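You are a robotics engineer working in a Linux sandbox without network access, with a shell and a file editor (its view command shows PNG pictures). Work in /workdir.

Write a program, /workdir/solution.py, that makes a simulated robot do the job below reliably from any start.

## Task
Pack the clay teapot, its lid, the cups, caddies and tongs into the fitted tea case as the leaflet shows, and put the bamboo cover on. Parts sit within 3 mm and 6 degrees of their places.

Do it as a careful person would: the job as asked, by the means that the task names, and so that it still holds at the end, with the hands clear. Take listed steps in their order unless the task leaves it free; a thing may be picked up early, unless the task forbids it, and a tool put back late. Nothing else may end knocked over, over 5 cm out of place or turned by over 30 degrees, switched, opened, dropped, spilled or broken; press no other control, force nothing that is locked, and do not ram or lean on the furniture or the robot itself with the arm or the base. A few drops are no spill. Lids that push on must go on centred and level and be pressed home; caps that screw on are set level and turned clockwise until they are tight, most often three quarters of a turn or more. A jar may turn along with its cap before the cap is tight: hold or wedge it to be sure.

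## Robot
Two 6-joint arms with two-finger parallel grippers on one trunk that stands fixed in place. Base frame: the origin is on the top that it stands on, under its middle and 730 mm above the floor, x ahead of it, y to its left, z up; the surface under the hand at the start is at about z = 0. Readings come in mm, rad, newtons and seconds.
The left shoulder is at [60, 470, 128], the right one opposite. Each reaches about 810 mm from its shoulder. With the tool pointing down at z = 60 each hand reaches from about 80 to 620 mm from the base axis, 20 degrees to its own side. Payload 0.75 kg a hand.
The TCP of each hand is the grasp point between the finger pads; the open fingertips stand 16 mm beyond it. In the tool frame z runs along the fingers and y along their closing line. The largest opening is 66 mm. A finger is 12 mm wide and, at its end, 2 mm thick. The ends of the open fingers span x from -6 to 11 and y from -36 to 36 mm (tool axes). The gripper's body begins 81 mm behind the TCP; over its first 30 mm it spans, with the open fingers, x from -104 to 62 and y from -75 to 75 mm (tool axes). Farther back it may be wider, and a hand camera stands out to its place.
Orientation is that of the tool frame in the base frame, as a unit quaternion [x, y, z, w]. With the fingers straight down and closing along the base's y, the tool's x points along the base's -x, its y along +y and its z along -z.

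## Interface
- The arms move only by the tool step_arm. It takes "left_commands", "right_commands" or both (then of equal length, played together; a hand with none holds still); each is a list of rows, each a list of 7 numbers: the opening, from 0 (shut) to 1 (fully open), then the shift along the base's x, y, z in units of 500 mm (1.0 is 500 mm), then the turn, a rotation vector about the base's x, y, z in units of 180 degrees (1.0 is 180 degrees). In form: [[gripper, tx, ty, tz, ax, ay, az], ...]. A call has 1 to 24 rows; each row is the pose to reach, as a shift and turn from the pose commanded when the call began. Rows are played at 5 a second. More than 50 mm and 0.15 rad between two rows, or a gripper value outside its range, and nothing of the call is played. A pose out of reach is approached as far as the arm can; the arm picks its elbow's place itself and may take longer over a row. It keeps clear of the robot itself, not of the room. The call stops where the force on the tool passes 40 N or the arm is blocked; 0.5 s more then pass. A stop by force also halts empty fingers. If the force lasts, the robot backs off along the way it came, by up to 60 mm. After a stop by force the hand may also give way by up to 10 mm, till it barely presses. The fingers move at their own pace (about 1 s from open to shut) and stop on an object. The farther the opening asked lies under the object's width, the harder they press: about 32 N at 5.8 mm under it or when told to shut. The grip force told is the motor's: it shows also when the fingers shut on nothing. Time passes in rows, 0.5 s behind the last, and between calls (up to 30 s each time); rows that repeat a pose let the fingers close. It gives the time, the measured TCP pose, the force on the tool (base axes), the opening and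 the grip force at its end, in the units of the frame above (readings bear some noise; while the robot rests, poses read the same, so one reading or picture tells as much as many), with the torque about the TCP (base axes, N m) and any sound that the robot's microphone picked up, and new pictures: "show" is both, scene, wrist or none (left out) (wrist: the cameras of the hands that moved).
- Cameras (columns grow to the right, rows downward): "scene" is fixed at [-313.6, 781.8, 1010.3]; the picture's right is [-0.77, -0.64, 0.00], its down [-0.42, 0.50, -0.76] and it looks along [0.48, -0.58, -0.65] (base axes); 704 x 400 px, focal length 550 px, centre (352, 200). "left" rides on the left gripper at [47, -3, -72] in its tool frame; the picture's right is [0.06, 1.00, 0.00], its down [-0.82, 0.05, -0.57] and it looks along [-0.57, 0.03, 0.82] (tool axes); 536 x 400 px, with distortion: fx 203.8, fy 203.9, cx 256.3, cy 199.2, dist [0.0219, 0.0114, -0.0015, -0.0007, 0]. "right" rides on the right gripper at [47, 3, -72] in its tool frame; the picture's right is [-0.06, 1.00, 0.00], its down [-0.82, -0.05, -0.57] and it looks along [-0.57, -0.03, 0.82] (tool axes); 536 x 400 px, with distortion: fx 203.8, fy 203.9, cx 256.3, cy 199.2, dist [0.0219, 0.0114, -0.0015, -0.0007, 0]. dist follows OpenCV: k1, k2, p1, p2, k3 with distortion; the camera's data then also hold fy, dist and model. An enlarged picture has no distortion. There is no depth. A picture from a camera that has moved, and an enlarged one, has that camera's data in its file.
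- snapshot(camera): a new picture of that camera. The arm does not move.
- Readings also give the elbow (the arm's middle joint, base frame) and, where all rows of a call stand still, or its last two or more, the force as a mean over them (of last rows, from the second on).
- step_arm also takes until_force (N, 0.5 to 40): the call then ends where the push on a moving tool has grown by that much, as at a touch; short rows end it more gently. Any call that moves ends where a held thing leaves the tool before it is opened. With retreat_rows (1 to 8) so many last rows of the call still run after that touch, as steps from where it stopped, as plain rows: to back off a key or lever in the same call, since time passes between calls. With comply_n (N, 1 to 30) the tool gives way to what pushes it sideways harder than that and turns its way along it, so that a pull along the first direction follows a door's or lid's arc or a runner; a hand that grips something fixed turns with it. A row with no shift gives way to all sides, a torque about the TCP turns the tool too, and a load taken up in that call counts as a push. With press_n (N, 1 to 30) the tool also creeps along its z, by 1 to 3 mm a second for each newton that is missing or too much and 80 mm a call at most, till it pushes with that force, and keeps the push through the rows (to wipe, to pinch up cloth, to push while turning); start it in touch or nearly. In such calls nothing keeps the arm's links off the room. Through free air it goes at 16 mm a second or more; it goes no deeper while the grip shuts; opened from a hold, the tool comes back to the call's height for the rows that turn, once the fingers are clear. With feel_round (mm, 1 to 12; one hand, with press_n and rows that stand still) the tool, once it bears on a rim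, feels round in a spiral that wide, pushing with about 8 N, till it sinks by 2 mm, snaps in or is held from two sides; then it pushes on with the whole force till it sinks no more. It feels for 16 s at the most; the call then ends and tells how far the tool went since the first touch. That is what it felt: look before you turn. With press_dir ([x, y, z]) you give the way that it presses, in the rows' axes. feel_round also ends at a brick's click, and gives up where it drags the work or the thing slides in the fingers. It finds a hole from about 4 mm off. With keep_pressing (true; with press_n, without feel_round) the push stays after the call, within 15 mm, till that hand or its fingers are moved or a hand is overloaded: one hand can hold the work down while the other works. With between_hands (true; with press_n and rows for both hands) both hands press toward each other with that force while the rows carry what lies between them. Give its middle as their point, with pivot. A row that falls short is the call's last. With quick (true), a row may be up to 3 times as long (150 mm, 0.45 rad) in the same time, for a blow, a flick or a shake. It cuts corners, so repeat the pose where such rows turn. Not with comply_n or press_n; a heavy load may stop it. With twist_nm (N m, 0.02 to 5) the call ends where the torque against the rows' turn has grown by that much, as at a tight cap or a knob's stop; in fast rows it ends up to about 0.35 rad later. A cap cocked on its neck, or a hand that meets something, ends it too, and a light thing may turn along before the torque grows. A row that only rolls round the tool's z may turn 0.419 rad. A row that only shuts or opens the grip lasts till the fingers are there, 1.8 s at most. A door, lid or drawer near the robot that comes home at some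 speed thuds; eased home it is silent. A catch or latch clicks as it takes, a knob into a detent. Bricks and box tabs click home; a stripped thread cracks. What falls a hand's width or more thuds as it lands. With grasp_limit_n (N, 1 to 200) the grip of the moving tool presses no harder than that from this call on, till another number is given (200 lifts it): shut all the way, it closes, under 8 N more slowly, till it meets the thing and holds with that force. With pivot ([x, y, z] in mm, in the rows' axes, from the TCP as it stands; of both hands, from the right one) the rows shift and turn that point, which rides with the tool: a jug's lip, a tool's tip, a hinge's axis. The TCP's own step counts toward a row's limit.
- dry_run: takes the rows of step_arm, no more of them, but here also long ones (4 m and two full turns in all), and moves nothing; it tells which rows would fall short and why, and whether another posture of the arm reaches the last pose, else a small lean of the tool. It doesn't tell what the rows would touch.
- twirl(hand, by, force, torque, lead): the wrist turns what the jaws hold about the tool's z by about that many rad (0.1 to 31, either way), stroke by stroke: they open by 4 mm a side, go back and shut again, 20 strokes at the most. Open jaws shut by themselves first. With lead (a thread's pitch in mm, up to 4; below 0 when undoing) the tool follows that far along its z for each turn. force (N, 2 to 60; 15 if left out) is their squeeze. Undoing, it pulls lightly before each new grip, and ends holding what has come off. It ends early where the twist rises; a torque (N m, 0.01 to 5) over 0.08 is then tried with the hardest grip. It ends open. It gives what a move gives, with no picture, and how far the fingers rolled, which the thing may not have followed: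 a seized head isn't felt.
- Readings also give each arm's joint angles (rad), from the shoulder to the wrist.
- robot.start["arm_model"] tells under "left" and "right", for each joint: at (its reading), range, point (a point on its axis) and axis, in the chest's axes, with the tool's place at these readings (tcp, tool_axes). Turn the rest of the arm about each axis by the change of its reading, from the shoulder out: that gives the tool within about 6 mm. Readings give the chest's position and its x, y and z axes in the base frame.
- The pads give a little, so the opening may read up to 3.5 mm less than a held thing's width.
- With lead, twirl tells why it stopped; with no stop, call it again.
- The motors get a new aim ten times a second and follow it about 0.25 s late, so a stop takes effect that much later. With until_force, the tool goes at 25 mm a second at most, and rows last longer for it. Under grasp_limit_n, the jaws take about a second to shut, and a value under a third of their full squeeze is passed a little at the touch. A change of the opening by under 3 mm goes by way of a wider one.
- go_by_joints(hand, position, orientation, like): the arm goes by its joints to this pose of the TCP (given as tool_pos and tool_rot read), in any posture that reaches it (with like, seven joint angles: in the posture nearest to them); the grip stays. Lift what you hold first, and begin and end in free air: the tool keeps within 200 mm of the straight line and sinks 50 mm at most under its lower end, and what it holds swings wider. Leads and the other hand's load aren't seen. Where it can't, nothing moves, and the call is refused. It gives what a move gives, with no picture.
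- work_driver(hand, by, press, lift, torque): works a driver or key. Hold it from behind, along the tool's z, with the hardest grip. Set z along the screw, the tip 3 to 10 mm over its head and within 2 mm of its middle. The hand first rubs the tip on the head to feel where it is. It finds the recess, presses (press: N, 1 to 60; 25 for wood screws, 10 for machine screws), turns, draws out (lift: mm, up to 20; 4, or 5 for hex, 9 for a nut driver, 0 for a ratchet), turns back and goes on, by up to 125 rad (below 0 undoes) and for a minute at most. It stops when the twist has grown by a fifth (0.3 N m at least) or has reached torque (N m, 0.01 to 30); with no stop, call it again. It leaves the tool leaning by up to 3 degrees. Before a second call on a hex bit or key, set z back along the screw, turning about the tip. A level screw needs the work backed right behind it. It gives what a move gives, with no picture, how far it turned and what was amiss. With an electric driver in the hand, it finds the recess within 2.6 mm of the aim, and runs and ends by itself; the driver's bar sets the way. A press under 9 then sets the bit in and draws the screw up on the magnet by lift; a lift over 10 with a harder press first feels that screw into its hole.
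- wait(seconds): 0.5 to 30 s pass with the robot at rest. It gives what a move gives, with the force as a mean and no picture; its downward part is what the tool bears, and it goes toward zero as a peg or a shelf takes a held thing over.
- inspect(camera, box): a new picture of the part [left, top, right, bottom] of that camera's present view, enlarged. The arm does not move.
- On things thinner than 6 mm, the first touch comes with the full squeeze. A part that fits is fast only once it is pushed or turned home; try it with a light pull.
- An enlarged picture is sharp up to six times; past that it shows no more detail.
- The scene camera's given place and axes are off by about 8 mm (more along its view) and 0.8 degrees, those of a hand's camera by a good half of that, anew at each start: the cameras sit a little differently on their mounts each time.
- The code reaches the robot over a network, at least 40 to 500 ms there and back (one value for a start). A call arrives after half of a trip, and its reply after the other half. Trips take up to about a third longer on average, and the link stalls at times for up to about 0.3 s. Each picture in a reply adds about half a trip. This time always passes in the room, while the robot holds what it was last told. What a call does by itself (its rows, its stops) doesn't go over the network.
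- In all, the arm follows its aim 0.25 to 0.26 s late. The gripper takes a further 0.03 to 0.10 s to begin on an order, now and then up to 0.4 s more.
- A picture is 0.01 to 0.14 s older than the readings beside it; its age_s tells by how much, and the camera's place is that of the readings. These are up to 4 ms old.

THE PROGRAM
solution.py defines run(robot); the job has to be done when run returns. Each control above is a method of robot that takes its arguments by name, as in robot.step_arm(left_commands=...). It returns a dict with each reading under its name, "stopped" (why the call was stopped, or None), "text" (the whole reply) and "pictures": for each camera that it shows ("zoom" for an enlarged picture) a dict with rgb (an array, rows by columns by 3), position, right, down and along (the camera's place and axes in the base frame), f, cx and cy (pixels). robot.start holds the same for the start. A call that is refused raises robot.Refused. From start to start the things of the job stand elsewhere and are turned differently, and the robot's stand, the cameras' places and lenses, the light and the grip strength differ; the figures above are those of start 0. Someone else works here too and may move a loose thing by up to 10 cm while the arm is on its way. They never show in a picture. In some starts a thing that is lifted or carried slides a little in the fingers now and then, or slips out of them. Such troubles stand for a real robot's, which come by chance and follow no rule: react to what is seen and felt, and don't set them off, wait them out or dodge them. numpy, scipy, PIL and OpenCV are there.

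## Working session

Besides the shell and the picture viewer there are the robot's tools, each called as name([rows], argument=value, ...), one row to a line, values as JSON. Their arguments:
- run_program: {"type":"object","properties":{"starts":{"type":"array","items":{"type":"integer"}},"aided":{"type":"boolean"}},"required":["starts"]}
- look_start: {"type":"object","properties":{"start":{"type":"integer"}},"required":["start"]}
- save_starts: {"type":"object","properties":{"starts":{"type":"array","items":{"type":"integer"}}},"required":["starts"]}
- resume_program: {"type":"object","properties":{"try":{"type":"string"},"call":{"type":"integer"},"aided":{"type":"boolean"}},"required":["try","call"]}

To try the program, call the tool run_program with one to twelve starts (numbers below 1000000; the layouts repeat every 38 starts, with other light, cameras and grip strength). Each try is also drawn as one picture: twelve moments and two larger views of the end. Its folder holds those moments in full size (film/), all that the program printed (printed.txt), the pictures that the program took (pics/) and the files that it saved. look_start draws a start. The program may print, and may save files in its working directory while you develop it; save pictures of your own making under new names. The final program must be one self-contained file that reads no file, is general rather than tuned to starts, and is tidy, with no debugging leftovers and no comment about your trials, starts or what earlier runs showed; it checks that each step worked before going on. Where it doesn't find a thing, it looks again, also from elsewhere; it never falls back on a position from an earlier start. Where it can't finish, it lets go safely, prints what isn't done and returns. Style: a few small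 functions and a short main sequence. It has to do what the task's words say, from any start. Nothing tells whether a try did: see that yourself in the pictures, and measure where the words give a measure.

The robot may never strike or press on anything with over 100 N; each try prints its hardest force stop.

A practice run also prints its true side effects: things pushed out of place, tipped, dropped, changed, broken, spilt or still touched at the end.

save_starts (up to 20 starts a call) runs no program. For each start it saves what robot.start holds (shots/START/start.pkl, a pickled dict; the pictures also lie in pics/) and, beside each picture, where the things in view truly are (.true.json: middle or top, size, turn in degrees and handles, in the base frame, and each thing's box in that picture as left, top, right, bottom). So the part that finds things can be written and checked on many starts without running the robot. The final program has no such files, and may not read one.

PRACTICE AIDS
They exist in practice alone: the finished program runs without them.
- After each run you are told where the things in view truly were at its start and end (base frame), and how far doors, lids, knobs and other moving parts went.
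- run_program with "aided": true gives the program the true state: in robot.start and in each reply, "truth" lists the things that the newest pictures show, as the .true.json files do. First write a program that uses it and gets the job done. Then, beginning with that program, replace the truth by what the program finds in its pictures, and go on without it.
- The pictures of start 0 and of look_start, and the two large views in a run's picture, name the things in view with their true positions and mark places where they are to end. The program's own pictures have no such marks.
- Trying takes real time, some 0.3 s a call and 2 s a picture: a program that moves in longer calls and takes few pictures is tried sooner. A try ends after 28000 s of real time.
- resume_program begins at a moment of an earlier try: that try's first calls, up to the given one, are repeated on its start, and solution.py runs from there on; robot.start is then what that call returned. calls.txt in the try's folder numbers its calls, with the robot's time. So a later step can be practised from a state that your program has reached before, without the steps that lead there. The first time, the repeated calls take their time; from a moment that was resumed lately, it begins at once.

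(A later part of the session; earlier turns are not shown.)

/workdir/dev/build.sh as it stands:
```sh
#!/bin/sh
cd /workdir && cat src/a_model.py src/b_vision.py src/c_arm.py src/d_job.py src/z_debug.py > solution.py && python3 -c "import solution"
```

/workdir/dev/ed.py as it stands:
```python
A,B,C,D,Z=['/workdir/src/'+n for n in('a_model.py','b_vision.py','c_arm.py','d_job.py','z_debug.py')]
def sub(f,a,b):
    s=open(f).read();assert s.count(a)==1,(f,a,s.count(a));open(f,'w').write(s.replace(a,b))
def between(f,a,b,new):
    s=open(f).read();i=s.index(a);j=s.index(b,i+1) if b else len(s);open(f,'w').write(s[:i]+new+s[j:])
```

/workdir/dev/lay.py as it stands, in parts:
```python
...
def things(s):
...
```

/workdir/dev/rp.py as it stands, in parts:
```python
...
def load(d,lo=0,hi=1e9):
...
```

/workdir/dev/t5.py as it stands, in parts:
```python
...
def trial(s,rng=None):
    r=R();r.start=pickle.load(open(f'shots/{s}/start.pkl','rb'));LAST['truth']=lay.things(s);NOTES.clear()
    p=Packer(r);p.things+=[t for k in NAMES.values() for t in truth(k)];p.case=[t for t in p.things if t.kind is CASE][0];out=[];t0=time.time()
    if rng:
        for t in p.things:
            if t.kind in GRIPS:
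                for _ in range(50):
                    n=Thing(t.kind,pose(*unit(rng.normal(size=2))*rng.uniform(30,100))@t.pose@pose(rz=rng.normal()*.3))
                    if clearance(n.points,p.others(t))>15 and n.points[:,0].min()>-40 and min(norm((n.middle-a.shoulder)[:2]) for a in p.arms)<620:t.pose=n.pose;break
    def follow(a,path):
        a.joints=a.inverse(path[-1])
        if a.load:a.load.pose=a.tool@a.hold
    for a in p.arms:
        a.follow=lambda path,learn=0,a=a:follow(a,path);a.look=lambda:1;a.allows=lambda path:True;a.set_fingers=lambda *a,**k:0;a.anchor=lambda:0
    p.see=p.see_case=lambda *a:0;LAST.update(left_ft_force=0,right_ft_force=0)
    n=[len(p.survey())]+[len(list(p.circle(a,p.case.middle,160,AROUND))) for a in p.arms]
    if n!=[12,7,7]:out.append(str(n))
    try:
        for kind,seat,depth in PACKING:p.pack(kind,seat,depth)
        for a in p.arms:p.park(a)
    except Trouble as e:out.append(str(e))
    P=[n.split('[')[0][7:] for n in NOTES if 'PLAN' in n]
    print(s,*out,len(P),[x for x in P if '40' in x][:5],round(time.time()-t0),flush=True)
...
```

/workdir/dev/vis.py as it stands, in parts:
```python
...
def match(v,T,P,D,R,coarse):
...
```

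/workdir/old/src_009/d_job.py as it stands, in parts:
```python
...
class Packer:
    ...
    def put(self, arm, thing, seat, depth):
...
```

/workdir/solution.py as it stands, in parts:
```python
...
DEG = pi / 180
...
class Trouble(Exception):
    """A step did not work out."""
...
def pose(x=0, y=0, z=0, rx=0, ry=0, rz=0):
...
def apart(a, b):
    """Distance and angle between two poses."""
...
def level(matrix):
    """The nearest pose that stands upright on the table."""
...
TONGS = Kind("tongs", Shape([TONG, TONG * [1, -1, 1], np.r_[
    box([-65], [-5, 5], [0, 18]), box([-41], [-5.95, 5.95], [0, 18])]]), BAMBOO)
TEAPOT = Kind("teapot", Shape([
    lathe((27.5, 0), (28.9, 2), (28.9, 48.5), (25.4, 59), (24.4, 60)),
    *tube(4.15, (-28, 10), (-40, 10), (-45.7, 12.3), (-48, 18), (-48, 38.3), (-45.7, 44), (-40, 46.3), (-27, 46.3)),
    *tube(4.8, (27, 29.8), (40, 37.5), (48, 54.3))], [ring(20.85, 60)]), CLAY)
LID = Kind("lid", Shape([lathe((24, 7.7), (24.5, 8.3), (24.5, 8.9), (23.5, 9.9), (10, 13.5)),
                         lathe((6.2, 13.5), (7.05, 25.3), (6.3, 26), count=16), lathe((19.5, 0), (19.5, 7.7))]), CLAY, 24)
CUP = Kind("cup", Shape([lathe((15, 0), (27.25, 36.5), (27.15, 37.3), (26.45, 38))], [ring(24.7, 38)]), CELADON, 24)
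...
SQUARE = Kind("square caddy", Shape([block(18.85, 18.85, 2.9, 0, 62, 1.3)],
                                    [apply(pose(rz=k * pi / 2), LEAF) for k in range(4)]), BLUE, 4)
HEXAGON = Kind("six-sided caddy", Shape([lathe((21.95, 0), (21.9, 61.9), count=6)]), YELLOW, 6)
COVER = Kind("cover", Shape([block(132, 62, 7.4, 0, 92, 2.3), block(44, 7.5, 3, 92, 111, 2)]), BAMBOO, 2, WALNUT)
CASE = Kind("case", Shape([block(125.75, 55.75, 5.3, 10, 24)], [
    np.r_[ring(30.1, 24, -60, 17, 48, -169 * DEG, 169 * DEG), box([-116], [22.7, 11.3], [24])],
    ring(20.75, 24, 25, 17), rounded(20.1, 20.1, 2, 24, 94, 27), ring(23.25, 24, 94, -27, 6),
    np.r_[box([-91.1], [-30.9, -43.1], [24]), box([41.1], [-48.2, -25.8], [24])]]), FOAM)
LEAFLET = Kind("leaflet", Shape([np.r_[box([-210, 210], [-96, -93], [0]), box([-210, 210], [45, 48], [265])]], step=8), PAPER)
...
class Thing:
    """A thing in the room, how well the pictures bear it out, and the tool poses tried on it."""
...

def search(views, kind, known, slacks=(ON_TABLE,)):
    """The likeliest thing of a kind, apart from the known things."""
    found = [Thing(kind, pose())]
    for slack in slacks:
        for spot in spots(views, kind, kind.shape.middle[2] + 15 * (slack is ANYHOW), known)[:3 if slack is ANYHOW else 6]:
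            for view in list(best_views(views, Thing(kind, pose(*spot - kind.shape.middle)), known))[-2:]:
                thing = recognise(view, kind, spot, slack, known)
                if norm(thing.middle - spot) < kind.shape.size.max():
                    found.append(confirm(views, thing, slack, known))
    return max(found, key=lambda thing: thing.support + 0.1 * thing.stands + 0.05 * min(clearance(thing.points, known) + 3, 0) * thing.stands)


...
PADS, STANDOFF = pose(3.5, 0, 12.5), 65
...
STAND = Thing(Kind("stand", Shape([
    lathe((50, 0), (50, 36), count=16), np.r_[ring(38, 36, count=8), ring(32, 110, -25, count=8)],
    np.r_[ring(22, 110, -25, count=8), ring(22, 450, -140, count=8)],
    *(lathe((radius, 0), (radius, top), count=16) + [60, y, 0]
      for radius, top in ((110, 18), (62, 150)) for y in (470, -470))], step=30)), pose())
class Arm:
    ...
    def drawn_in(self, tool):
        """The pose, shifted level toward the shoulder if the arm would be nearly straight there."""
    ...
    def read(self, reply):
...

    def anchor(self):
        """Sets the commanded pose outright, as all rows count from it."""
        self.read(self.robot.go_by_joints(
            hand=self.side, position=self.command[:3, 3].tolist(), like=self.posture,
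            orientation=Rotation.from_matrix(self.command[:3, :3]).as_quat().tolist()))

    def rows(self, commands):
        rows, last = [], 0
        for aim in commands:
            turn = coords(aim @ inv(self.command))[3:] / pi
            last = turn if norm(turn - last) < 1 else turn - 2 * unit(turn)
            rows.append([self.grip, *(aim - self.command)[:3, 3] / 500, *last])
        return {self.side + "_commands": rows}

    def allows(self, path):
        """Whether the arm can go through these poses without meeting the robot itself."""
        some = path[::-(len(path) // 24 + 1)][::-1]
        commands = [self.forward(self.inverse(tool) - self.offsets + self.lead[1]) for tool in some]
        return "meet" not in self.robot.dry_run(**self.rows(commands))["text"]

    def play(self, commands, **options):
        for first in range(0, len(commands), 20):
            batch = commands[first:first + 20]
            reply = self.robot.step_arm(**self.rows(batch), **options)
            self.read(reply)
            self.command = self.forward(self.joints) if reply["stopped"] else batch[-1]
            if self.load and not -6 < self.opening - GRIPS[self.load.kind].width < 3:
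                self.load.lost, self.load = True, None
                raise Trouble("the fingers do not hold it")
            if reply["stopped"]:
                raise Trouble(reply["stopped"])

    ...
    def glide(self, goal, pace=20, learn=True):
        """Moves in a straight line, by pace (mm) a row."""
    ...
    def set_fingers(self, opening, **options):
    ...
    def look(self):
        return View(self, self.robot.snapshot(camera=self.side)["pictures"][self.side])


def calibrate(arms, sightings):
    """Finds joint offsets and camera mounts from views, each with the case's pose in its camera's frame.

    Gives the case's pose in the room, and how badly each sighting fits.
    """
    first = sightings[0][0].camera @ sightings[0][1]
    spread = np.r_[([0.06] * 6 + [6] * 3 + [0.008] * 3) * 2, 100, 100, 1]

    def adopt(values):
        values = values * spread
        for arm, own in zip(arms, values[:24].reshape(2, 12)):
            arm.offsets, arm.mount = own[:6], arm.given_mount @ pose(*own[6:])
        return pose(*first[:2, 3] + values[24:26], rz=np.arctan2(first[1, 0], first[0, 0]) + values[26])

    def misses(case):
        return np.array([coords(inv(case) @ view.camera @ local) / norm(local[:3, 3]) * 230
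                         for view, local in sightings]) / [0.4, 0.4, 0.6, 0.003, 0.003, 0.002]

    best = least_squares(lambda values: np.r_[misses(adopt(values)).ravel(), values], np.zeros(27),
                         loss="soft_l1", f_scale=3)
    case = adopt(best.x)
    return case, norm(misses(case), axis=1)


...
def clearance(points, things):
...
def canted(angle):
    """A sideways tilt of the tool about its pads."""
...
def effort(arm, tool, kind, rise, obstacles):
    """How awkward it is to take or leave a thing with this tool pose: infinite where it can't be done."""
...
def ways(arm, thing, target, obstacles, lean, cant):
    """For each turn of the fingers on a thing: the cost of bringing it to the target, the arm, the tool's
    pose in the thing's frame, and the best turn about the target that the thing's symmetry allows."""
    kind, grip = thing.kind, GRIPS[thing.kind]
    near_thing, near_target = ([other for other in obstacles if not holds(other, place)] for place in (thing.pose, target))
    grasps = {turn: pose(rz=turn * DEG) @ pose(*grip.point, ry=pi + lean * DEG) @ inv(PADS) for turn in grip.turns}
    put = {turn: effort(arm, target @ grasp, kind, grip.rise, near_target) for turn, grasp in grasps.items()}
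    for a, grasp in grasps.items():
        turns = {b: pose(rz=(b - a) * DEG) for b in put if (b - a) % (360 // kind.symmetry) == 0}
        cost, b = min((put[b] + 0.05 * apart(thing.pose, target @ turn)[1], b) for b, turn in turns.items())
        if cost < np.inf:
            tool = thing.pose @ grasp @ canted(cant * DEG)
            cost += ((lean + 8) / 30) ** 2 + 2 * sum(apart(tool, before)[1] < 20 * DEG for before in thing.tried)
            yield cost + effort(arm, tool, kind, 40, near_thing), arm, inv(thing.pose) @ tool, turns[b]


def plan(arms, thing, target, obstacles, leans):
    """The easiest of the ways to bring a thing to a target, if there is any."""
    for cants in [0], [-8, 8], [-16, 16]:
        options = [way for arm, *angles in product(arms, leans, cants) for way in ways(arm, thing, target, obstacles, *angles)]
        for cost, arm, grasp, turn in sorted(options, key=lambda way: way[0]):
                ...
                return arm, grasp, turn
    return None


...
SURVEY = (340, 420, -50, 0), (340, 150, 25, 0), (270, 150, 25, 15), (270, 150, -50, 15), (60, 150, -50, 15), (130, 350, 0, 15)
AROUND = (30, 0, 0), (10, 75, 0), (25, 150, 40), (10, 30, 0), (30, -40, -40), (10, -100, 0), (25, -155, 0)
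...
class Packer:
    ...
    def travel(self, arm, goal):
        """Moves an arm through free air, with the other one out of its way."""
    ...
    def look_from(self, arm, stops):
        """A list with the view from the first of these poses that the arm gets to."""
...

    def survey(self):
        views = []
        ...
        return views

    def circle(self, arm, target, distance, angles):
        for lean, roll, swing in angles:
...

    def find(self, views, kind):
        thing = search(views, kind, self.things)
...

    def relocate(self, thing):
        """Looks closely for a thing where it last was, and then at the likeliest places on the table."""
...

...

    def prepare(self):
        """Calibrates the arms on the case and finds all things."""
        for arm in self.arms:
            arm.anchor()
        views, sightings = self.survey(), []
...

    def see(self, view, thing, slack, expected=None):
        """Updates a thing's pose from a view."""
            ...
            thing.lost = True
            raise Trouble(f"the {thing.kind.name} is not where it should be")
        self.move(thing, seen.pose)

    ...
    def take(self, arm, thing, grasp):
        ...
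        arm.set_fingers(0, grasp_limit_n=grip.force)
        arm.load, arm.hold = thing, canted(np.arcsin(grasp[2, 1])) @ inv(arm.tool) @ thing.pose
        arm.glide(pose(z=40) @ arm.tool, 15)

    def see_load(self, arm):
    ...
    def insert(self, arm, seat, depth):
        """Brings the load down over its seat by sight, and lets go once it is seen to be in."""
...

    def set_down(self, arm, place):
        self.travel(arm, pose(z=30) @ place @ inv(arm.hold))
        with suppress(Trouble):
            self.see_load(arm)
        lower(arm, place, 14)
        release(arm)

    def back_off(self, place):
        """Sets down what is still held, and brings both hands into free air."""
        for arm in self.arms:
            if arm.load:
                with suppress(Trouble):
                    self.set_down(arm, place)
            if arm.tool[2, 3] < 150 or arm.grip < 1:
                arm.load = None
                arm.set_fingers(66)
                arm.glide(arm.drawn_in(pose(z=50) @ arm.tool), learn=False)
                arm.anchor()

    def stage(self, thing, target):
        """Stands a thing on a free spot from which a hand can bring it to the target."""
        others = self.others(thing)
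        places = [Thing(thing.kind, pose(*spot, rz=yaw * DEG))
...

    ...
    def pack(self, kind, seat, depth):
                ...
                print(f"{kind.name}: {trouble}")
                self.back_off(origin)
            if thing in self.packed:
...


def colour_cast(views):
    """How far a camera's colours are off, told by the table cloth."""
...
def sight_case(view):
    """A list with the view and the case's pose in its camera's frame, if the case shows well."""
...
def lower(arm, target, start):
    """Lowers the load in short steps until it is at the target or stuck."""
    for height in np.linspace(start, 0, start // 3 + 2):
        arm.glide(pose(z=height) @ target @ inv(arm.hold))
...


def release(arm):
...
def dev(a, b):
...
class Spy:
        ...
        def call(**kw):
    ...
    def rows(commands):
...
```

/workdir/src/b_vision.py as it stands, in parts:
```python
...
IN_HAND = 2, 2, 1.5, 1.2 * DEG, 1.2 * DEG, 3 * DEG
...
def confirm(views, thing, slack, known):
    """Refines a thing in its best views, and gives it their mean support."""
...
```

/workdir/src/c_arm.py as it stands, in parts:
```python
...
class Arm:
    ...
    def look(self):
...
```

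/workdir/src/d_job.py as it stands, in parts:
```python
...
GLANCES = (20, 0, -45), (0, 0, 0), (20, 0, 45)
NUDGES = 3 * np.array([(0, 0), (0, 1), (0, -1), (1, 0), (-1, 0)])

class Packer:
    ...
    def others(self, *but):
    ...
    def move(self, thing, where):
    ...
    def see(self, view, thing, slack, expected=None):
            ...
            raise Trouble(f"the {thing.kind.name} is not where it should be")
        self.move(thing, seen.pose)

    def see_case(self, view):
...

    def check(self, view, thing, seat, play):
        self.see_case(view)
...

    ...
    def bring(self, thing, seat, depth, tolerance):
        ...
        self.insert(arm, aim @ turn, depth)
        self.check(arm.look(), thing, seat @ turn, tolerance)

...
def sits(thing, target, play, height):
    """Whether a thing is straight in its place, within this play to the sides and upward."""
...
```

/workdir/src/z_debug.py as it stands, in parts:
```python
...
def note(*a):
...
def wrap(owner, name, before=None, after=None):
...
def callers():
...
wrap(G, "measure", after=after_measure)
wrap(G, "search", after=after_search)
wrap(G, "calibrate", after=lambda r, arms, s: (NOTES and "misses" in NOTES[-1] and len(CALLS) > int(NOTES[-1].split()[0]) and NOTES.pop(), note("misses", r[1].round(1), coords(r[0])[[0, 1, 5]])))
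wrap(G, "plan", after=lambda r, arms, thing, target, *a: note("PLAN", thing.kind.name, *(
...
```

```bash
cd /workdir; cat dev/rp.py; cat dev/t26.py; cat dev/t30.py
```

```text
import sys,pickle,time,glob;sys.path[:0]=['/workdir','/workdir/dev']
from solution import *
import solution as S
from vis import grid
class R: pass
def load(d,lo=0,hi=1e9):
    r=R();r.start,C=pickle.load(open(d+'/log.pkl','rb'));p=Packer(r);A={a.side:a for a in p.arms};V=[]
    for i,(name,kw,rep) in enumerate(C):
        if isinstance(rep,str):continue
        if 'left_tool_pos' in rep:
            for a in p.arms:a.read(rep)
        if name=='snapshot' and lo<=i+1<=hi:
            v=View(A[kw['camera']],rep['pictures'][kw['camera']]);v.i=i+1;v.truth=rep.get('truth');V.append(v)
    return p,V,C
def tr(src,kind):
    LAST['truth']=src;return truth(kind)
def rgb(v):
    m,a,b=cv2.split(v.tones);g=m-(a+b)/6;return np.dstack([g+b/2,g,g+a/2])
def draw(v,things=(),k=1,others=(),gain=0,text=''):
    im=cv2.convertScaleAbs(cv2.resize(rgb(v)*(.6+.4*v.clear[...,None]),None,fx=k,fy=k,interpolation=cv2.INTER_CUBIC),alpha=1.4)
    pt=lambda p:tuple(((p+.5)*k*16-8).astype(int))
    for t in things:
        P,uv,n=v.outline(t.kind.shape,t.pose);s=v.shows(apply(t.pose,P),others);uv,n=uv[s],n[s]
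        if not s.any():continue
        off,w=find_edges(v,np.dstack([v.tones,v.likeness(t.kind.colour)]),uv,n,1.5)
        for p,m,o,w in zip(uv,n,off,w):
            cv2.circle(im,pt(p),8,(0,255,0) if w>.5 and abs(o)<1 else (255,0,255),-1,cv2.LINE_AA,4)
            if w>0 and gain:cv2.line(im,pt(p),pt(p+m*o*gain),(255,255,0),1,cv2.LINE_AA,4)
    cv2.putText(im,'%s %s %s'%(getattr(v,'i',''),' '.join('%.2f'%t.support for t in things),text),(4,16),0,.5,(0,255,255),1)
    return im
class Replay:
    replay=True
    class Refused(Exception):pass
    def __init__(s,d):s.start,s.C=pickle.load(open(d+'/log.pkl','rb'));s.i=0
    def __getattr__(s,name):
        def call(**kw):
            n,k,r=s.C[s.i];s.i+=1;assert n==name,(s.i,n,name)
            if isinstance(r,str):raise s.Refused(r)
            return r
        return call
KINDS={k.name:k for k in [*NAMES.values(),GRIPPER,STAND.kind]}
def fits(d,pick=lambda f:True):
    "yields (record, view) with the calibration of that moment"
    r=R();r.start,C=pickle.load(open(d+'/log.pkl','rb'));last=None
    for f in pickle.load(open(d+'/fits.pkl','rb')):
        if not pick(f):continue
        if last is None or last.i!=f['i']:
            name,kw,rep=C[f['i']-1];a=Arm(r,kw['camera']);a.offsets,a.mount,a.tint=f['offsets'],f['mount'],f['tint']
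            rd=[c[2] for c in C[:f['i']] if 'left_tool_pos' in c[2]][-1];a.read(rd)
            last=View(a,list(rep['pictures'].values())[0]);last.i=f['i'];last.truth=rep.get('truth');last.pic=list(rep['pictures'].values())[0];last.rd=rd
        f['K']=KINDS[f['kind']];f['O']=[Thing(KINDS[n],p) for n,p in f['others'] if n in KINDS];f['T']=Thing(f['K'],f['pose'],f['support']);f['G']=Thing(f['K'],f['guess'])
        yield f,last
if __name__=='__main__':
    import os
    d=os.path.abspath(sys.argv[1]);r=Replay(d);os.chdir(d);S.run(r)
from rp import *
d=sys.argv[1];I=list(map(int,sys.argv[2:]));by={}
for f,v in fits('../runs/'+d,lambda f:f['i'] in I):
    by.setdefault(v.i,(v,[]))[1].append(f['T'])
ims=[draw(v,T,2)[100:700,236:836] for v,T in by.values()]
for v,T in by.values():print(v.i,[(t['centre'],t['yaw'],t['tilt'],t['foot_top_z']) for t in v.truth or [] if NAMES.get(t['name']) in [x.kind for x in T]])
ims+=[ims[0]*0]*(-len(ims)%3)
cv2.imwrite('a.png',cv2.resize(np.vstack([np.hstack(ims[k:k+3]) for k in range(0,len(ims),3)]),None,fx=.75,fy=.75,interpolation=cv2.INTER_AREA))
from t28 import *
import multiprocessing as mp,os
def one(d):
    try:p,V=pickle.load(open(d+'/prep.pkl','rb'));p.case.kind=CASE;p.things=[STAND,p.case]
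    except Exception:
        p,V=prep(d);p.things=[]
        pickle.dump((p,V),open(d+'/prep.pkl','wb'));p.things=[STAND,p.case]
    T=list({(t['name'],tuple(t['centre'])):t for v in V for t in v.truth or []}.values());out=[];t0=time.time()
    G=p.case.pose@inv(tr(T,CASE)[0].pose)
    for K in (LEAFLET, COVER, TEAPOT, LID, CUP, CUP, CUP, CUP, HEXAGON, SQUARE, TONGS):
        r=search(V,K,p.things);p.things.append(r);e=min(norm(apply(G,t.centre)-r.middle) for t in tr(T,K));out.append('%2d/%-2d'%(min(99,100*r.support),e))
    ph=[int(100*search(V,K,p.things).support) for K in(LID,CUP,HEXAGON,SQUARE,TONGS)]
    print(d[-3:],*out,'|',*ph,round(time.time()-t0),flush=True)
mp.Pool(2).map(one,sys.argv[1:],1)
```

```bash
cd /workdir; cp -r src old/src_012b; cat > /tmp/e1.py <<'EOF'
import sys;sys.path.insert(0,'/workdir/dev')
from ed import *
sub(D,"canted(np.arcsin(grasp[2, 1]))","canted(np.arctan(grasp[2, 1] / grasp[2, 2]))")
# refusals become troubles
between(C,"    def anchor(self):","    def rows(self, commands):",'''    def call(self, control, **arguments):
        try:
            return getattr(self.robot, control)(**arguments)
        except self.robot.Refused as refusal:
            raise Trouble(f"a move was refused ({refusal})") from refusal

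    def anchor(self):
        """Sets the commanded pose outright, as all rows count from it."""
        self.read(self.call("go_by_joints", hand=self.side, position=self.command[:3, 3].tolist(), like=self.posture,
                            orientation=Rotation.from_matrix(self.command[:3, :3]).as_quat().tolist()))

''')
sub(C,'self.robot.dry_run(**self.rows(commands))','self.call("dry_run", **self.rows(commands))')
sub(C,'self.robot.step_arm(**self.rows(batch), **options)','self.call("step_arm", **self.rows(batch), **options)')
sub(C,'self.robot.snapshot(camera=self.side)','self.call("snapshot", camera=self.side)')
between(C,"    put = {turn: effort(","def plan(",'''    put = lru_cache(lambda turn: effort(arm, target @ grasps[turn], kind, grip.rise, near_target))
    for a, grasp in grasps.items():
        tool = thing.pose @ grasp @ canted(cant * DEG)
        take = effort(arm, tool, kind, 40, near_thing)
        if take < np.inf:
            turns = {b: pose(rz=(b - a) * DEG) for b in grasps if (b - a) % (360 // kind.symmetry) == 0}
            cost, b = min((put(b) + 0.05 * apart(thing.pose, target @ turn)[1], b) for b, turn in turns.items())
            cost += take + ((lean + 8) / 30) ** 2 + 2 * sum(apart(tool, old)[1] < 20 * DEG for old in thing.tried)
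            yield cost, arm, inv(thing.pose) @ tool, turns[b]


''')
between(B,"    return max(found, key=lambda thing: thing.support + 0.1","",'''    return max(found, key=lambda thing: plausibility(thing, known))
''')
sub(B,"def search(views",'''def plausibility(thing, known):
    """A thing's support, raised if it stands upright and lowered if it stands inside another."""
    return thing.support + thing.stands * (0.1 + 0.05 * min(clearance(thing.points, known) + 3, 0))


def search(views''')
between(D,"    def survey(self):","    def circle(",'''    def survey(self, height=280):
        views = []
        for arm, (x, y, turn, tilt) in product(self.arms, SURVEY):
            stop = pose(x, y * arm.sign, height, rz=turn * arm.sign * DEG) @ pose(ry=pi + tilt * DEG)
            views += self.look_from(arm, [stop])
        return views

''')
between(D,"    def prepare(self):","    def see(self",'''    def explore(self, height):
        """Calibrates the arms on the case and finds all things."""
        for arm in self.arms:
            arm.anchor()
        views = self.survey(height)
        for arm in {view.arm for view in views}:
            arm.tint = colour_cast([view for view in views if view.arm is arm])
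        sightings = [sighting for view in views for sighting in sight_case(view)]
        self.case = Thing(CASE, calibrate(self.arms, sightings)[0])
        self.find(views, LEAFLET, COVER)
        for arm in self.arms[::-1]:
            for view in self.circle(arm, self.case.middle, 160, AROUND):
                views.append(view)
                sightings += sight_case(view)
                self.case.pose = calibrate(self.arms, sightings)[0]
        agreeing = calibrate(self.arms, sightings)[1] < 12
        self.case.pose, misses = calibrate(self.arms, list(compress(sightings, agreeing)))
        if sum(misses < 8) < 12:
            raise Trouble("the views of the case do not agree")
        self.find(views, LEAFLET, COVER, TEAPOT, LID, CUP, CUP, CUP, CUP, HEXAGON, SQUARE, TONGS)

    def prepare(self):
        for height in (280, 310, 260):
            try:
                return self.explore(height)
            except Trouble as trouble:
                print(f"Looking again: {trouble}.")
        raise Trouble("not all things can be found")

''')
between(D,"    def find(self, views, kind):","    def relocate(",'''    def find(self, views, *kinds):
        self.things = [STAND, self.case]
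        for kind in kinds:
            self.things.append(search(views, kind, self.things))
            if self.things[-1].support < 0.4:
                self.relocate(self.things[-1])

''')
sub(C,'''    first = sightings[0][0].camera''','''    if not sightings:
        raise Trouble("the case cannot be found")
    first = sightings[0][0].camera''')
sub(D,'f"the {thing.kind.name} is not where it should be"','f"no {thing.kind.name} in the expected place"')
between(D,"    def set_down(self","    def stage(",'''    def set_down(self, arm, place):
        """Stands the load on a place or, if there is no way there, on what is right below it."""
        with suppress(Trouble):
            self.travel(arm, pose(z=30) @ place @ inv(arm.hold))
            self.see_load(arm)
        if arm.load:
            lower(arm, level(arm.load.pose), arm.load.pose[2, 3])
            release(arm)

    def back_off(self, arm, place):
        """Sets down what the hand still holds, and brings it into free air."""
        with suppress(Trouble):
            if arm.load:
                self.set_down(arm, place)
        with suppress(Trouble):
            if arm.tool[2, 3] < 150 or arm.grip < 1:
                arm.load = None
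                arm.set_fingers(66)
                arm.glide(arm.drawn_in(pose(z=50) @ arm.tool), learn=False)
                arm.anchor()

''')
sub(D,'''                self.back_off(origin)''','''                for arm in self.arms:
                    self.back_off(arm, origin)''')
sub(D,"np.linspace(start, 0, start // 3 + 2)","np.linspace(start, 0, int(abs(start)) // 3 + 2)")
EOF
python3 /tmp/e1.py && dev/build.sh && python3 - <<'EOF'
import sys;sys.path.insert(0,'/workdir')
from solution import *
g=pose(rz=.7)@pose(1,2,30,ry=pi+.5)@inv(PADS);c=g@canted(.2)
print(dev(inv(g),canted(np.arctan(c[2,1]/c[2,2]))@inv(c)))
EOF
export OMP_NUM_THREADS=1; (python3 dev/t5.py $(seq 0 18) > dev/t5a.txt 2>&1 &  python3 dev/t5.py $(seq 19 37) > dev/t5b.txt 2>&1; wait); cat dev/t5a.txt dev/t5b.txt
```

```text
(-0.0 0.0 -0.0 | 0.0 0.0 0.0)
0 10 [] 7
1 10 [] 8
2 10 [] 7
3 10 [] 8
4 10 ['cover left lean -40.00 '] 8
5 10 [] 8
6 10 ['cover left lean -40.00 '] 9
7 10 [] 9
8 10 ['cover left lean -40.00 '] 9
9 10 [] 8
10 10 [] 7
11 10 [] 8
12 10 [] 11
13 10 [] 11
14 10 [] 11
15 10 [] 12
16 10 [] 10
17 10 ['cover left lean -40.00 '] 11
18 10 [] 12
19 10 [] 8
20 10 [] 8
21 10 [] 8
22 10 [] 9
23 10 ['cover left lean -40.00 '] 8
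24 10 [] 9
25 10 [] 8
26 10 [] 8
27 10 [] 8
28 [12, 6, 7] 10 [] 8
29 10 [] 7
30 10 [] 7
31 10 [] 12
32 10 [] 13
33 10 [] 10
34 10 ['cover left lean -40.00 '] 11
35 10 [] 13
36 10 [] 13
37 10 ['cover left lean -40.00 '] 11
```

```bash
cd /workdir; cat > /tmp/e2.py <<'EOF'
import sys;sys.path.insert(0,'/workdir/dev')
from ed import *
between(D,"    def check(self","    def set_down(",'''    def check(self, arm, thing, seat, play):
        """Makes sure that a thing sits in its place; if one view leaves a doubt, from three more sides."""
        view = arm.look()
        self.see_case(view)
        self.see(view, thing, IN_HAND, self.case.pose @ seat)
        if thing.support < DOUBT:
            views = list(self.circle(arm, thing.middle, 170, GLANCES))
            thing.lost = confirm(views, thing, IN_HAND, self.others(thing)).support < SURE
        thing.lost |= not sits(thing, self.case.pose @ seat, 4.5, 3.3)
        if thing.lost or thing.kind is CUP and not sits(thing, self.case.pose @ seat, play, 3.3):
            raise Trouble("it does not sit right")
        self.packed[thing] = inv(self.case.pose) @ thing.pose

''')
sub(D,"self.check(arm.look(), thing,","self.check(arm, thing,")
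sub(D,"        self.move(thing, seen.pose)\n","        thing.support = seen.support\n        self.move(thing, seen.pose)\n")
sub(D,"NUDGES = ","DOUBT, SURE = 2, 0.15\nNUDGES = ")
sub(Z,'wrap(G, "search", after=after_search)','''wrap(G, "search", after=after_search)
wrap(G, "confirm", after=lambda r, views, thing, *a: "check" in callers() and note("SECOND", thing.kind.name, thing.support, "->", r.support, len(views), dev(thing.pose, r.pose)))''')
EOF
python3 /tmp/e2.py && dev/build.sh; sed -i 's/p.see=p.see_case=lambda \*a:0;/p.see=p.see_case=lambda *a:0;S.DOUBT=-1;/' dev/t5.py
export OMP_NUM_THREADS=1; nohup python3 dev/t5.py $(seq 38 70) > dev/t5a.txt 2>&1 &
nohup python3 dev/t5.py $(seq 71 103) > dev/t5b.txt 2>&1 &
sleep 45; cat dev/t5a.txt dev/t5b.txt
```

```text
0 10 ['cover left lean -40.00 '] 11
1 10 [] 12
2 10 [] 9
3 10 [] 11
33 10 [] 13
34 10 ['cover left lean -40.00 '] 11
35 10 [] 12
```

run_program(starts=[7,15,45,50,55,70,87,90,92,94,97,100], aided=true)

```text
start 7: the program ran to its end; ended at 674 s after 532 calls; force stops 0; side effects: none; picture: runs/013_start7/film.png
truly, at the start (base frame, mm): fitted tea case middle [256.0, -33.0, 12.0], turned -86.0 degrees; bamboo tongs middle [398.0, 76.0, 9.0], turned -53.0 degrees; clay teapot middle [185.0, 368.0, 30.0], turned 12.0 degrees; clay lid middle [246.0, 192.0, 13.0], turned -165.0 degrees; celadon cup middle [197.0, -259.0, 19.0], turned 7.0 degrees; celadon cup middle [40.0, -112.0, 19.0], turned -157.0 degrees; celadon cup middle [94.0, -220.0, 19.0], turned -173.0 degrees; celadon cup middle [297.0, -362.0, 19.0], turned -157.0 degrees; square caddy middle [151.0, -366.0, 31.0], turned 74.0 degrees; six-sided caddy middle [331.0, -241.0, 31.0], turned 136.0 degrees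; bamboo cover middle [463.0, 371.0, 56.0], turned -110.0 degrees; leaflet middle [566.0, -132.0, 133.0], turned -92.0 degrees
truly, at the end (base frame, mm): fitted tea case middle [256.0, -33.0, 12.0], turned -86.0 degrees; bamboo cover middle [257.0, -34.0, 66.0], turned -86.0 degrees
six-sided caddy: the fingers do not hold it
532 calls 1773 s 199 cpu 1 troubles

start 15: the program ran to its end; ended at 702 s after 507 calls; force stops 0; side effects: none; picture: runs/013_start15/film.png
truly, at the start (base frame, mm): fitted tea case middle [322.0, -51.0, 12.0], turned 90.0 degrees; bamboo tongs middle [352.0, 195.0, 9.0], turned -119.0 degrees; clay teapot middle [213.0, 154.0, 30.0], turned 168.0 degrees; clay lid middle [451.0, -11.0, 13.0], turned -5.0 degrees; celadon cup middle [448.0, -197.0, 19.0], turned 86.0 degrees; celadon cup middle [70.0, -86.0, 19.0], turned 3.0 degrees; celadon cup middle [330.0, -274.0, 19.0], turned -171.0 degrees; celadon cup middle [55.0, -190.0, 19.0], turned 54.0 degrees; square caddy middle [212.0, -28.0, 31.0], turned -21.0 degrees; six-sided caddy middle [452.0, -96.0, 31.0], turned -17.0 degrees; bamboo cover middle [543.0, 315.0, 56.0], turned -50.0 degrees; leaflet middle [644.0, -198.0, 133.0], turned -89.0 degrees
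truly, at the end (base frame, mm): fitted tea case middle [323.0, -51.0, 12.0], turned 90.0 degrees; bamboo cover middle [324.0, -52.0, 66.0], turned -90.0 degrees
507 calls 1775 s 180 cpu 0 troubles

start 45: the program ran to its end; ended at 637 s after 529 calls; force stops 0; side effects: none; picture: runs/013_start45/film.png
truly, at the start (base frame, mm): fitted tea case middle [256.0, -33.0, 12.0], turned -86.0 degrees; bamboo tongs middle [398.0, 76.0, 9.0], turned -53.0 degrees; clay teapot middle [185.0, 368.0, 30.0], turned 12.0 degrees; clay lid middle [246.0, 192.0, 13.0], turned -165.0 degrees; celadon cup middle [197.0, -259.0, 19.0], turned 7.0 degrees; celadon cup middle [40.0, -112.0, 19.0], turned -157.0 degrees; celadon cup middle [94.0, -220.0, 19.0], turned -173.0 degrees; celadon cup middle [297.0, -362.0, 19.0], turned -157.0 degrees; square caddy middle [151.0, -366.0, 31.0], turned 74.0 degrees; six-sided caddy middle [331.0, -241.0, 31.0], turned 136.0 degrees; bamboo cover middle [463.0, 371.0, 56.0], turned -110.0 degrees; leaflet middle [566.0, -132.0, 133.0], turned -92.0 degrees
truly, at the end (base frame, mm): fitted tea case middle [256.0, -33.0, 12.0], turned -86.0 degrees; bamboo cover middle [257.0, -33.0, 66.0], turned -86.0 degrees
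lid: no lid in the expected place
529 calls 1719 s 195 cpu 1 troubles

start 50: the program ran to its end; ended at 780 s after 518 calls; force stops 0; side effects: none; picture: runs/013_start50/film.png
truly, at the start (base frame, mm): fitted tea case middle [318.0, -16.0, 12.0], turned -88.0 degrees; bamboo tongs middle [453.0, -7.0, 9.0], turned 49.0 degrees; clay teapot middle [176.0, 160.0, 30.0], turned 19.0 degrees; clay lid middle [303.0, 215.0, 13.0], turned -163.0 degrees; celadon cup middle [150.0, -188.0, 19.0], turned 136.0 degrees; celadon cup middle [236.0, -293.0, 19.0], turned -97.0 degrees; celadon cup middle [178.0, 28.0, 19.0], turned 25.0 degrees; celadon cup middle [370.0, -241.0, 19.0], turned -56.0 degrees; square caddy middle [165.0, -80.0, 31.0], turned 148.0 degrees; six-sided caddy middle [379.0, -329.0, 31.0], turned -168.0 degrees; bamboo cover middle [574.0, 263.0, 56.0], turned -41.0 degrees; leaflet middle [635.0, -211.0, 133.0], turned -92.0 degrees
truly, at the end (base frame, mm): fitted tea case middle [318.0, -16.0, 12.0], turned -88.0 degrees; bamboo cover middle [318.0, -17.0, 66.0], turned -89.0 degrees
518 calls 1852 s 188 cpu 0 troubles

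start 55: the program ran to its end; ended at 717 s after 506 calls; force stops 0; side effects: none; picture: runs/013_start55/film.png
truly, at the start (base frame, mm): fitted tea case middle [355.0, -77.0, 12.0], turned -91.0 degrees; bamboo tongs middle [486.0, -49.0, 9.0], turned 66.0 degrees; clay teapot middle [306.0, 153.0, 30.0], turned -3.0 degrees; clay lid middle [315.0, 231.0, 13.0], turned 170.0 degrees; celadon cup middle [120.0, -164.0, 19.0], turned 62.0 degrees; celadon cup middle [196.0, -267.0, 19.0], turned -92.0 degrees; celadon cup middle [147.0, -42.0, 19.0], turned -67.0 degrees; celadon cup middle [445.0, -332.0, 19.0], turned -84.0 degrees; square caddy middle [462.0, -212.0, 31.0], turned -85.0 degrees; six-sided caddy middle [240.0, -362.0, 31.0], turned -80.0 degrees; bamboo cover middle [557.0, 215.0, 56.0], turned -97.0 degrees; leaflet middle [641.0, -163.0, 133.0], turned -90.0 degrees
truly, at the end (base frame, mm): fitted tea case middle [355.0, -77.0, 12.0], turned -91.0 degrees; bamboo cover middle [355.0, -78.0, 66.0], turned -91.0 degrees
506 calls 1754 s 178 cpu 0 troubles

start 70: the program ran to its end; ended at 795 s after 593 calls; force stops 0; side effects: none; picture: runs/013_start70/film.png
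truly, at the start (base frame, mm): fitted tea case middle [196.0, 43.0, 12.0], turned -82.0 degrees; bamboo tongs middle [363.0, 75.0, 9.0], turned 80.0 degrees; clay lid middle [110.0, 223.0, 13.0], turned 4.0 degrees; celadon cup middle [106.0, -337.0, 19.0], turned -152.0 degrees; celadon cup middle [52.0, -147.0, 19.0], turned 8.0 degrees; celadon cup middle [336.0, -150.0, 19.0], turned 86.0 degrees; celadon cup middle [185.0, -154.0, 19.0], turned 35.0 degrees; square caddy middle [375.0, -68.0, 31.0], turned -48.0 degrees; six-sided caddy middle [84.0, -252.0, 31.0], turned -6.0 degrees; bamboo cover middle [417.0, 382.0, 56.0], turned -22.0 degrees; leaflet middle [540.0, -90.0, 133.0], turned -89.0 degrees
truly, at the end (base frame, mm): fitted tea case middle [196.0, 43.0, 12.0], turned -82.0 degrees; bamboo cover middle [197.0, 44.0, 66.0], turned -82.0 degrees
tongs: no tongs in the expected place
six-sided caddy: the fingers do not hold it
593 calls 2004 s 280 cpu 2 troubles

start 87: the program ran to its end; ended at 681 s after 508 calls; force stops 0; side effects: none; picture: runs/013_start87/film.png
truly, at the start (base frame, mm): fitted tea case middle [322.0, 41.0, 12.0], turned -95.0 degrees; bamboo tongs middle [429.0, -97.0, 9.0], turned -85.0 degrees; clay teapot middle [161.0, 214.0, 30.0], turned -164.0 degrees; clay lid middle [337.0, 247.0, 13.0], turned -40.0 degrees; celadon cup middle [242.0, -191.0, 19.0], turned -33.0 degrees; celadon cup middle [166.0, 63.0, 19.0], turned -99.0 degrees; celadon cup middle [444.0, -381.0, 19.0], turned 167.0 degrees; celadon cup middle [137.0, -179.0, 19.0], turned -89.0 degrees; square caddy middle [433.0, -248.0, 31.0], turned 161.0 degrees; six-sided caddy middle [347.0, -239.0, 31.0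], turned -109.0 degrees; bamboo cover middle [562.0, 253.0, 56.0], turned 0.0 degrees; leaflet middle [628.0, -117.0, 133.0], turned -88.0 degrees
truly, at the end (base frame, mm): fitted tea case middle [322.0, 41.0, 12.0], turned -95.0 degrees; bamboo cover middle [323.0, 41.0, 66.0], turned -95.0 degrees
508 calls 1735 s 185 cpu 0 troubles

start 90: the program ran to its end; ended at 738 s after 529 calls; force stops 0; side effects: none; picture: runs/013_start90/film.png
truly, at the start (base frame, mm): fitted tea case middle [321.0, -14.0, 12.0], turned -92.0 degrees; bamboo tongs middle [448.0, -117.0, 9.0], turned 75.0 degrees; clay teapot middle [113.0, 141.0, 30.0], turned 106.0 degrees; clay lid middle [302.0, 217.0, 13.0], turned -69.0 degrees; celadon cup middle [323.0, -366.0, 19.0], turned 90.0 degrees; celadon cup middle [189.0, -281.0, 19.0], turned -42.0 degrees; celadon cup middle [323.0, -255.0, 19.0], turned -146.0 degrees; celadon cup middle [168.0, -37.0, 19.0], turned 164.0 degrees; square caddy middle [229.0, -184.0, 31.0], turned -5.0 degrees; six-sided caddy middle [474.0, -327.0, 31.0], turned -54.0 degrees; bamboo cover middle [542.0, 289.0, 56.0], turned -136.0 degrees; leaflet middle [634.0, -98.0, 133.0], turned -87.0 degrees
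truly, at the end (base frame, mm): fitted tea case middle [321.0, -14.0, 12.0], turned -92.0 degrees; bamboo cover middle [321.0, -15.0, 66.0], turned 88.0 degrees
tongs: no tongs in the expected place
529 calls 1839 s 219 cpu 1 troubles

start 92: the program ran to its end; ended at 742 s after 509 calls; force stops 0; side effects: none; picture: runs/013_start92/film.png
truly, at the start (base frame, mm): fitted tea case middle [297.0, 58.0, 12.0], turned -89.0 degrees; bamboo tongs middle [428.0, 38.0, 9.0], turned -68.0 degrees; clay teapot middle [239.0, 290.0, 30.0], turned 150.0 degrees; clay lid middle [421.0, 222.0, 13.0], turned -98.0 degrees; celadon cup middle [141.0, 100.0, 19.0], turned 128.0 degrees; celadon cup middle [136.0, -230.0, 19.0], turned 144.0 degrees; celadon cup middle [347.0, -144.0, 19.0], turned -103.0 degrees; celadon cup middle [184.0, -337.0, 19.0], turned 19.0 degrees; square caddy middle [303.0, -235.0, 31.0], turned 122.0 degrees; six-sided caddy middle [560.0, -285.0, 31.0], turned -66.0 degrees; bamboo cover middle [547.0, 399.0, 56.0], turned -174.0 degrees; leaflet middle [624.0, 3.0, 133.0], turned -97.0 degrees
truly, at the end (base frame, mm): fitted tea case middle [297.0, 58.0, 12.0], turned -89.0 degrees; bamboo cover middle [298.0, 57.0, 66.0], turned 91.0 degrees
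509 calls 1777 s 186 cpu 0 troubles

start 94: the program ran to its end; ended at 820 s after 585 calls; force stops 0; side effects: none; picture: runs/013_start94/film.png
truly, at the start (base frame, mm): fitted tea case middle [328.0, -35.0, 12.0], turned -86.0 degrees; bamboo tongs middle [476.0, -158.0, 9.0], turned 65.0 degrees; clay teapot middle [175.0, 128.0, 30.0], turned 155.0 degrees; clay lid middle [344.0, 179.0, 13.0], turned -174.0 degrees; celadon cup middle [170.0, -184.0, 19.0], turned 34.0 degrees; celadon cup middle [385.0, -227.0, 19.0], turned 148.0 degrees; celadon cup middle [191.0, -82.0, 19.0], turned -31.0 degrees; celadon cup middle [255.0, -283.0, 19.0], turned 83.0 degrees; square caddy middle [449.0, -349.0, 31.0], turned 134.0 degrees; six-sided caddy middle [198.0, -366.0, 31.0], turned 109.0 degrees; bamboo cover middle [555.0, 289.0, 56.0], turned -88.0 degrees; leaflet middle [634.0, -149.0, 133.0], turned -92.0 degrees
truly, at the end (base frame, mm): fitted tea case middle [328.0, -35.0, 12.0], turned -86.0 degrees; bamboo cover middle [329.0, -36.0, 66.0], turned -86.0 degrees
cup: the fingers do not hold it
585 calls 1924 s 218 cpu 1 troubles

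start 97: the program ran to its end; ended at 892 s after 605 calls; force stops 0; side effects: none; picture: runs/013_start97/film.png
truly, at the start (base frame, mm): fitted tea case middle [315.0, 50.0, 12.0], turned -90.0 degrees; bamboo tongs middle [450.0, 28.0, 9.0], turned 137.0 degrees; clay teapot middle [247.0, 291.0, 30.0], turned -10.0 degrees; clay lid middle [136.0, 200.0, 13.0], turned 142.0 degrees; celadon cup middle [100.0, -36.0, 19.0], turned 110.0 degrees; celadon cup middle [115.0, -162.0, 19.0], turned -104.0 degrees; celadon cup middle [237.0, -364.0, 19.0], turned 75.0 degrees; celadon cup middle [290.0, -213.0, 19.0], turned -24.0 degrees; square caddy middle [203.0, 39.0, 31.0], turned 145.0 degrees; six-sided caddy middle [484.0, -188.0, 31.0], turned 83.0 degrees; bamboo cover middle [566.0, 268.0, 56.0], turned -165.0 degrees; leaflet middle [633.0, -87.0, 133.0], turned -89.0 degrees
truly, at the end (base frame, mm): fitted tea case middle [315.0, 50.0, 12.0], turned -90.0 degrees; bamboo cover middle [315.0, 49.0, 66.0], turned 90.0 degrees
cup: the fingers do not hold it
cover: no cover in the expected place
605 calls 2034 s 266 cpu 4 troubles

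start 100: the program ran to its end; ended at 781 s after 525 calls; force stops 0; side effects: none; picture: runs/013_start100/film.png
truly, at the start (base frame, mm): fitted tea case middle [297.0, 38.0, 12.0], turned -93.0 degrees; bamboo tongs middle [483.0, -152.0, 9.0], turned -72.0 degrees; clay teapot middle [139.0, 158.0, 30.0], turned 35.0 degrees; clay lid middle [276.0, 307.0, 13.0], turned -160.0 degrees; celadon cup middle [124.0, 16.0, 19.0], turned -145.0 degrees; celadon cup middle [121.0, -89.0, 19.0], turned 41.0 degrees; celadon cup middle [291.0, -217.0, 19.0], turned -77.0 degrees; celadon cup middle [449.0, -310.0, 19.0], turned 63.0 degrees; square caddy middle [416.0, -169.0, 31.0], turned 80.0 degrees; six-sided caddy middle [472.0, -11.0, 31.0], turned -38.0 degrees; bamboo cover middle [474.0, 279.0, 56.0], turned -87.0 degrees; leaflet middle [638.0, -126.0, 133.0], turned -88.0 degrees
truly, at the end (base frame, mm): fitted tea case middle [297.0, 38.0, 12.0], turned -93.0 degrees; bamboo cover middle [298.0, 37.0, 66.0], turned -93.0 degrees
tongs: no tongs in the expected place
525 calls 1888 s 219 cpu 1 troubles
```

```bash
cd /workdir; cat > dev/t32.py <<'EOF'
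import sys,re,glob,collections,numpy as np
S=collections.defaultdict(list)
for d in sorted(glob.glob('/workdir/runs/%s_*'%sys.argv[1])):
    row=[]
    for l in open(d+'/notes.txt'):
        m=re.match(r'(\d+) CHECK (.*?) ([\d.]+) \(.*miss \((.*)\) TRUE\((\S+) (\S+) (\S+) tilt (\S+)\)',l)
        if m:
            x,y,z,t=map(float,m.groups()[4:]);row.append('%.1f%s'%(np.hypot(x,y),'' if abs(z)<1.6 and t<3 else '(z%.0f t%.0f)'%(z,t)))
        m=re.match(r'(\d+) SECOND (.*?) ([\d.]+) -> ([\d.]+) (\d)',l)
        if m:S[m[2]].append((float(m[3]),float(m[4]),int(m[5])))
    print(d[-8:],*row)
for k,v in S.items():
    v=np.array(v);print(k,len(v),'first',np.percentile(v[:,0],[0,10,50,100]).round(2),'second',np.percentile(v[:,1],[0,10,50,100]).round(2),v[:,2].min())
EOF
python3 dev/t32.py 013; awk '$2!="10"' dev/t5a.txt dev/t5b.txt; cat dev/t5a.txt dev/t5b.txt | wc -l; grep -h "TROUBLE\|REFUSED" runs/013*/notes.txt | cut -c1-160
```

```text
start100 0.6 0.9 0.1 0.7 1.1 0.3 1.6 1.1 1.0 1.4
_start15 0.0 1.4 1.4 0.0 1.4 1.0 1.0 2.2 0.0 1.4
_start45 0.7 1.2 0.8 0.4 0.4 1.3 2.4 1.0 1.4 1.0
_start50 0.3 0.4 1.3 1.1 0.9 2.4 1.9 1.6 1.3 1.0
_start55 0.7 1.6 1.0 1.4 0.5 1.4 2.0 0.6 1.4 1.0
3_start7 1.5 1.2 0.2 1.3 0.4 0.8 0.8 1.0 0.5 1.4
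_start70 1.2 2.2 1.3 1.6 0.6 0.9 0.9 1.8 0.4(z0 t180) 1.4
_start87 1.4 0.6 1.3 1.0 0.7 1.9 0.4 1.3 1.1 1.0
_start90 2.1 1.6 1.9 1.2 0.6 0.4 1.9 0.7 0.3 1.0
_start92 0.6 1.7 0.3 0.8 0.5 0.8 0.8 0.6 0.7 1.4
_start94 0.8 0.9 1.1 1.4 1.0 1.9 0.7 1.3 0.8 1.4
_start97 1.0 1.4 1.0 0.0 1.0 0.0 1.0 1.4 1.5 1.0
tongs 12 first [0.72 0.75 0.86 0.98] second [0.67 0.71 0.73 0.75] 3.0
teapot 12 first [0.68 0.68 0.72 0.77] second [0.65 0.67 0.7  0.76] 2.0
lid 12 first [0.55 0.57 0.67 0.83] second [0.26 0.38 0.59 0.67] 3.0
cup 48 first [0.45 0.6  0.72 0.95] second [0.49 0.55 0.63 0.75] 3.0
square caddy 12 first [0.36 0.4  0.4  0.53] second [0.48 0.48 0.57 0.71] 3.0
six-sided caddy 12 first [0.68 0.75 0.77 0.8 ] second [0.7  0.77 0.84 0.91] 3.0
cover 12 first [0.91 0.91 0.94 0.97] second [0.83 0.84 0.89 0.93] 2.0
28 [12, 6, 7] 10 ['teapot left lean -40.00 '] 13
lid: no hand can reach it
Traceback (most recent call last):
  File "/workdir/dev/t5.py", line 30, in <module>
    for s in map(int,sys.argv[1:]) if sys.argv[1:] else range(38):trial(s%38,np.random.default_rng(s) if s>37 else None)
                                                                  ~~~~~^^^^^^^^^^^^^^^^^^^^^^^^^^^^^^^^^^^^^^^^^^^^^^^^^
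  File "/workdir/dev/t5.py", line 24, in trial
    for kind,seat,depth in PACKING:p.pack(kind,seat,depth)
                                   ~~~~~~^^^^^^^^^^^^^^^^^
  File "/workdir/solution.py", line 973, in pack
    self.relocate(lost)
    ~~~~~~~~~~~~~^^^^^^
  File "/workdir/solution.py", line 811, in relocate
    found = search(close, thing.kind, known, slacks)
  File "/workdir/solution.py", line 1103, in wrapped
    result = plain(*a, **k)
  File "/workdir/solution.py", line 460, in search
    for spot in spots(views, kind, kind.shape.middle[2] + 15 * (slack is ANYHOW), known)[:3 if slack is ANYHOW else 6]:
                ~~~~~^^^^^^^^^^^^^^^^^^^^^^^^^^^^^^^^^^^^^^^^^^^^^^^^^^^^^^^^^^^^^^^^^^^
  File "/workdir/solution.py", line 422, in spots
    local = apply(inv(view.camera), plane)
                      ^^^^^^^^^^^
AttributeError: 'int' object has no attribute 'camera'
66
95 TROUBLE no tongs in the expected place ['pack', 'bring', 'take', 'see']
178 TROUBLE no lid in the expected place ['pack', 'bring', 'take', 'see']
430 TROUBLE the fingers do not hold it ['take', 'glide', 'follow', 'play']
95 TROUBLE no tongs in the expected place ['pack', 'bring', 'take', 'see']
453 TROUBLE the fingers do not hold it ['insert', 'travel', 'follow', 'play']
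95 TROUBLE no tongs in the expected place ['pack', 'bring', 'take', 'see']
308 TROUBLE the fingers do not hold it ['take', 'glide', 'follow', 'play']
267 TROUBLE the fingers do not hold it ['insert', 'travel', 'follow', 'play']
500 TROUBLE no cover in the expected place ['pack', 'bring', 'take', 'see']
500 TROUBLE there is no free way ['circle', 'look_from', 'travel', 'route']
500 TROUBLE there is no free way ['circle', 'look_from', 'travel', 'route']
```

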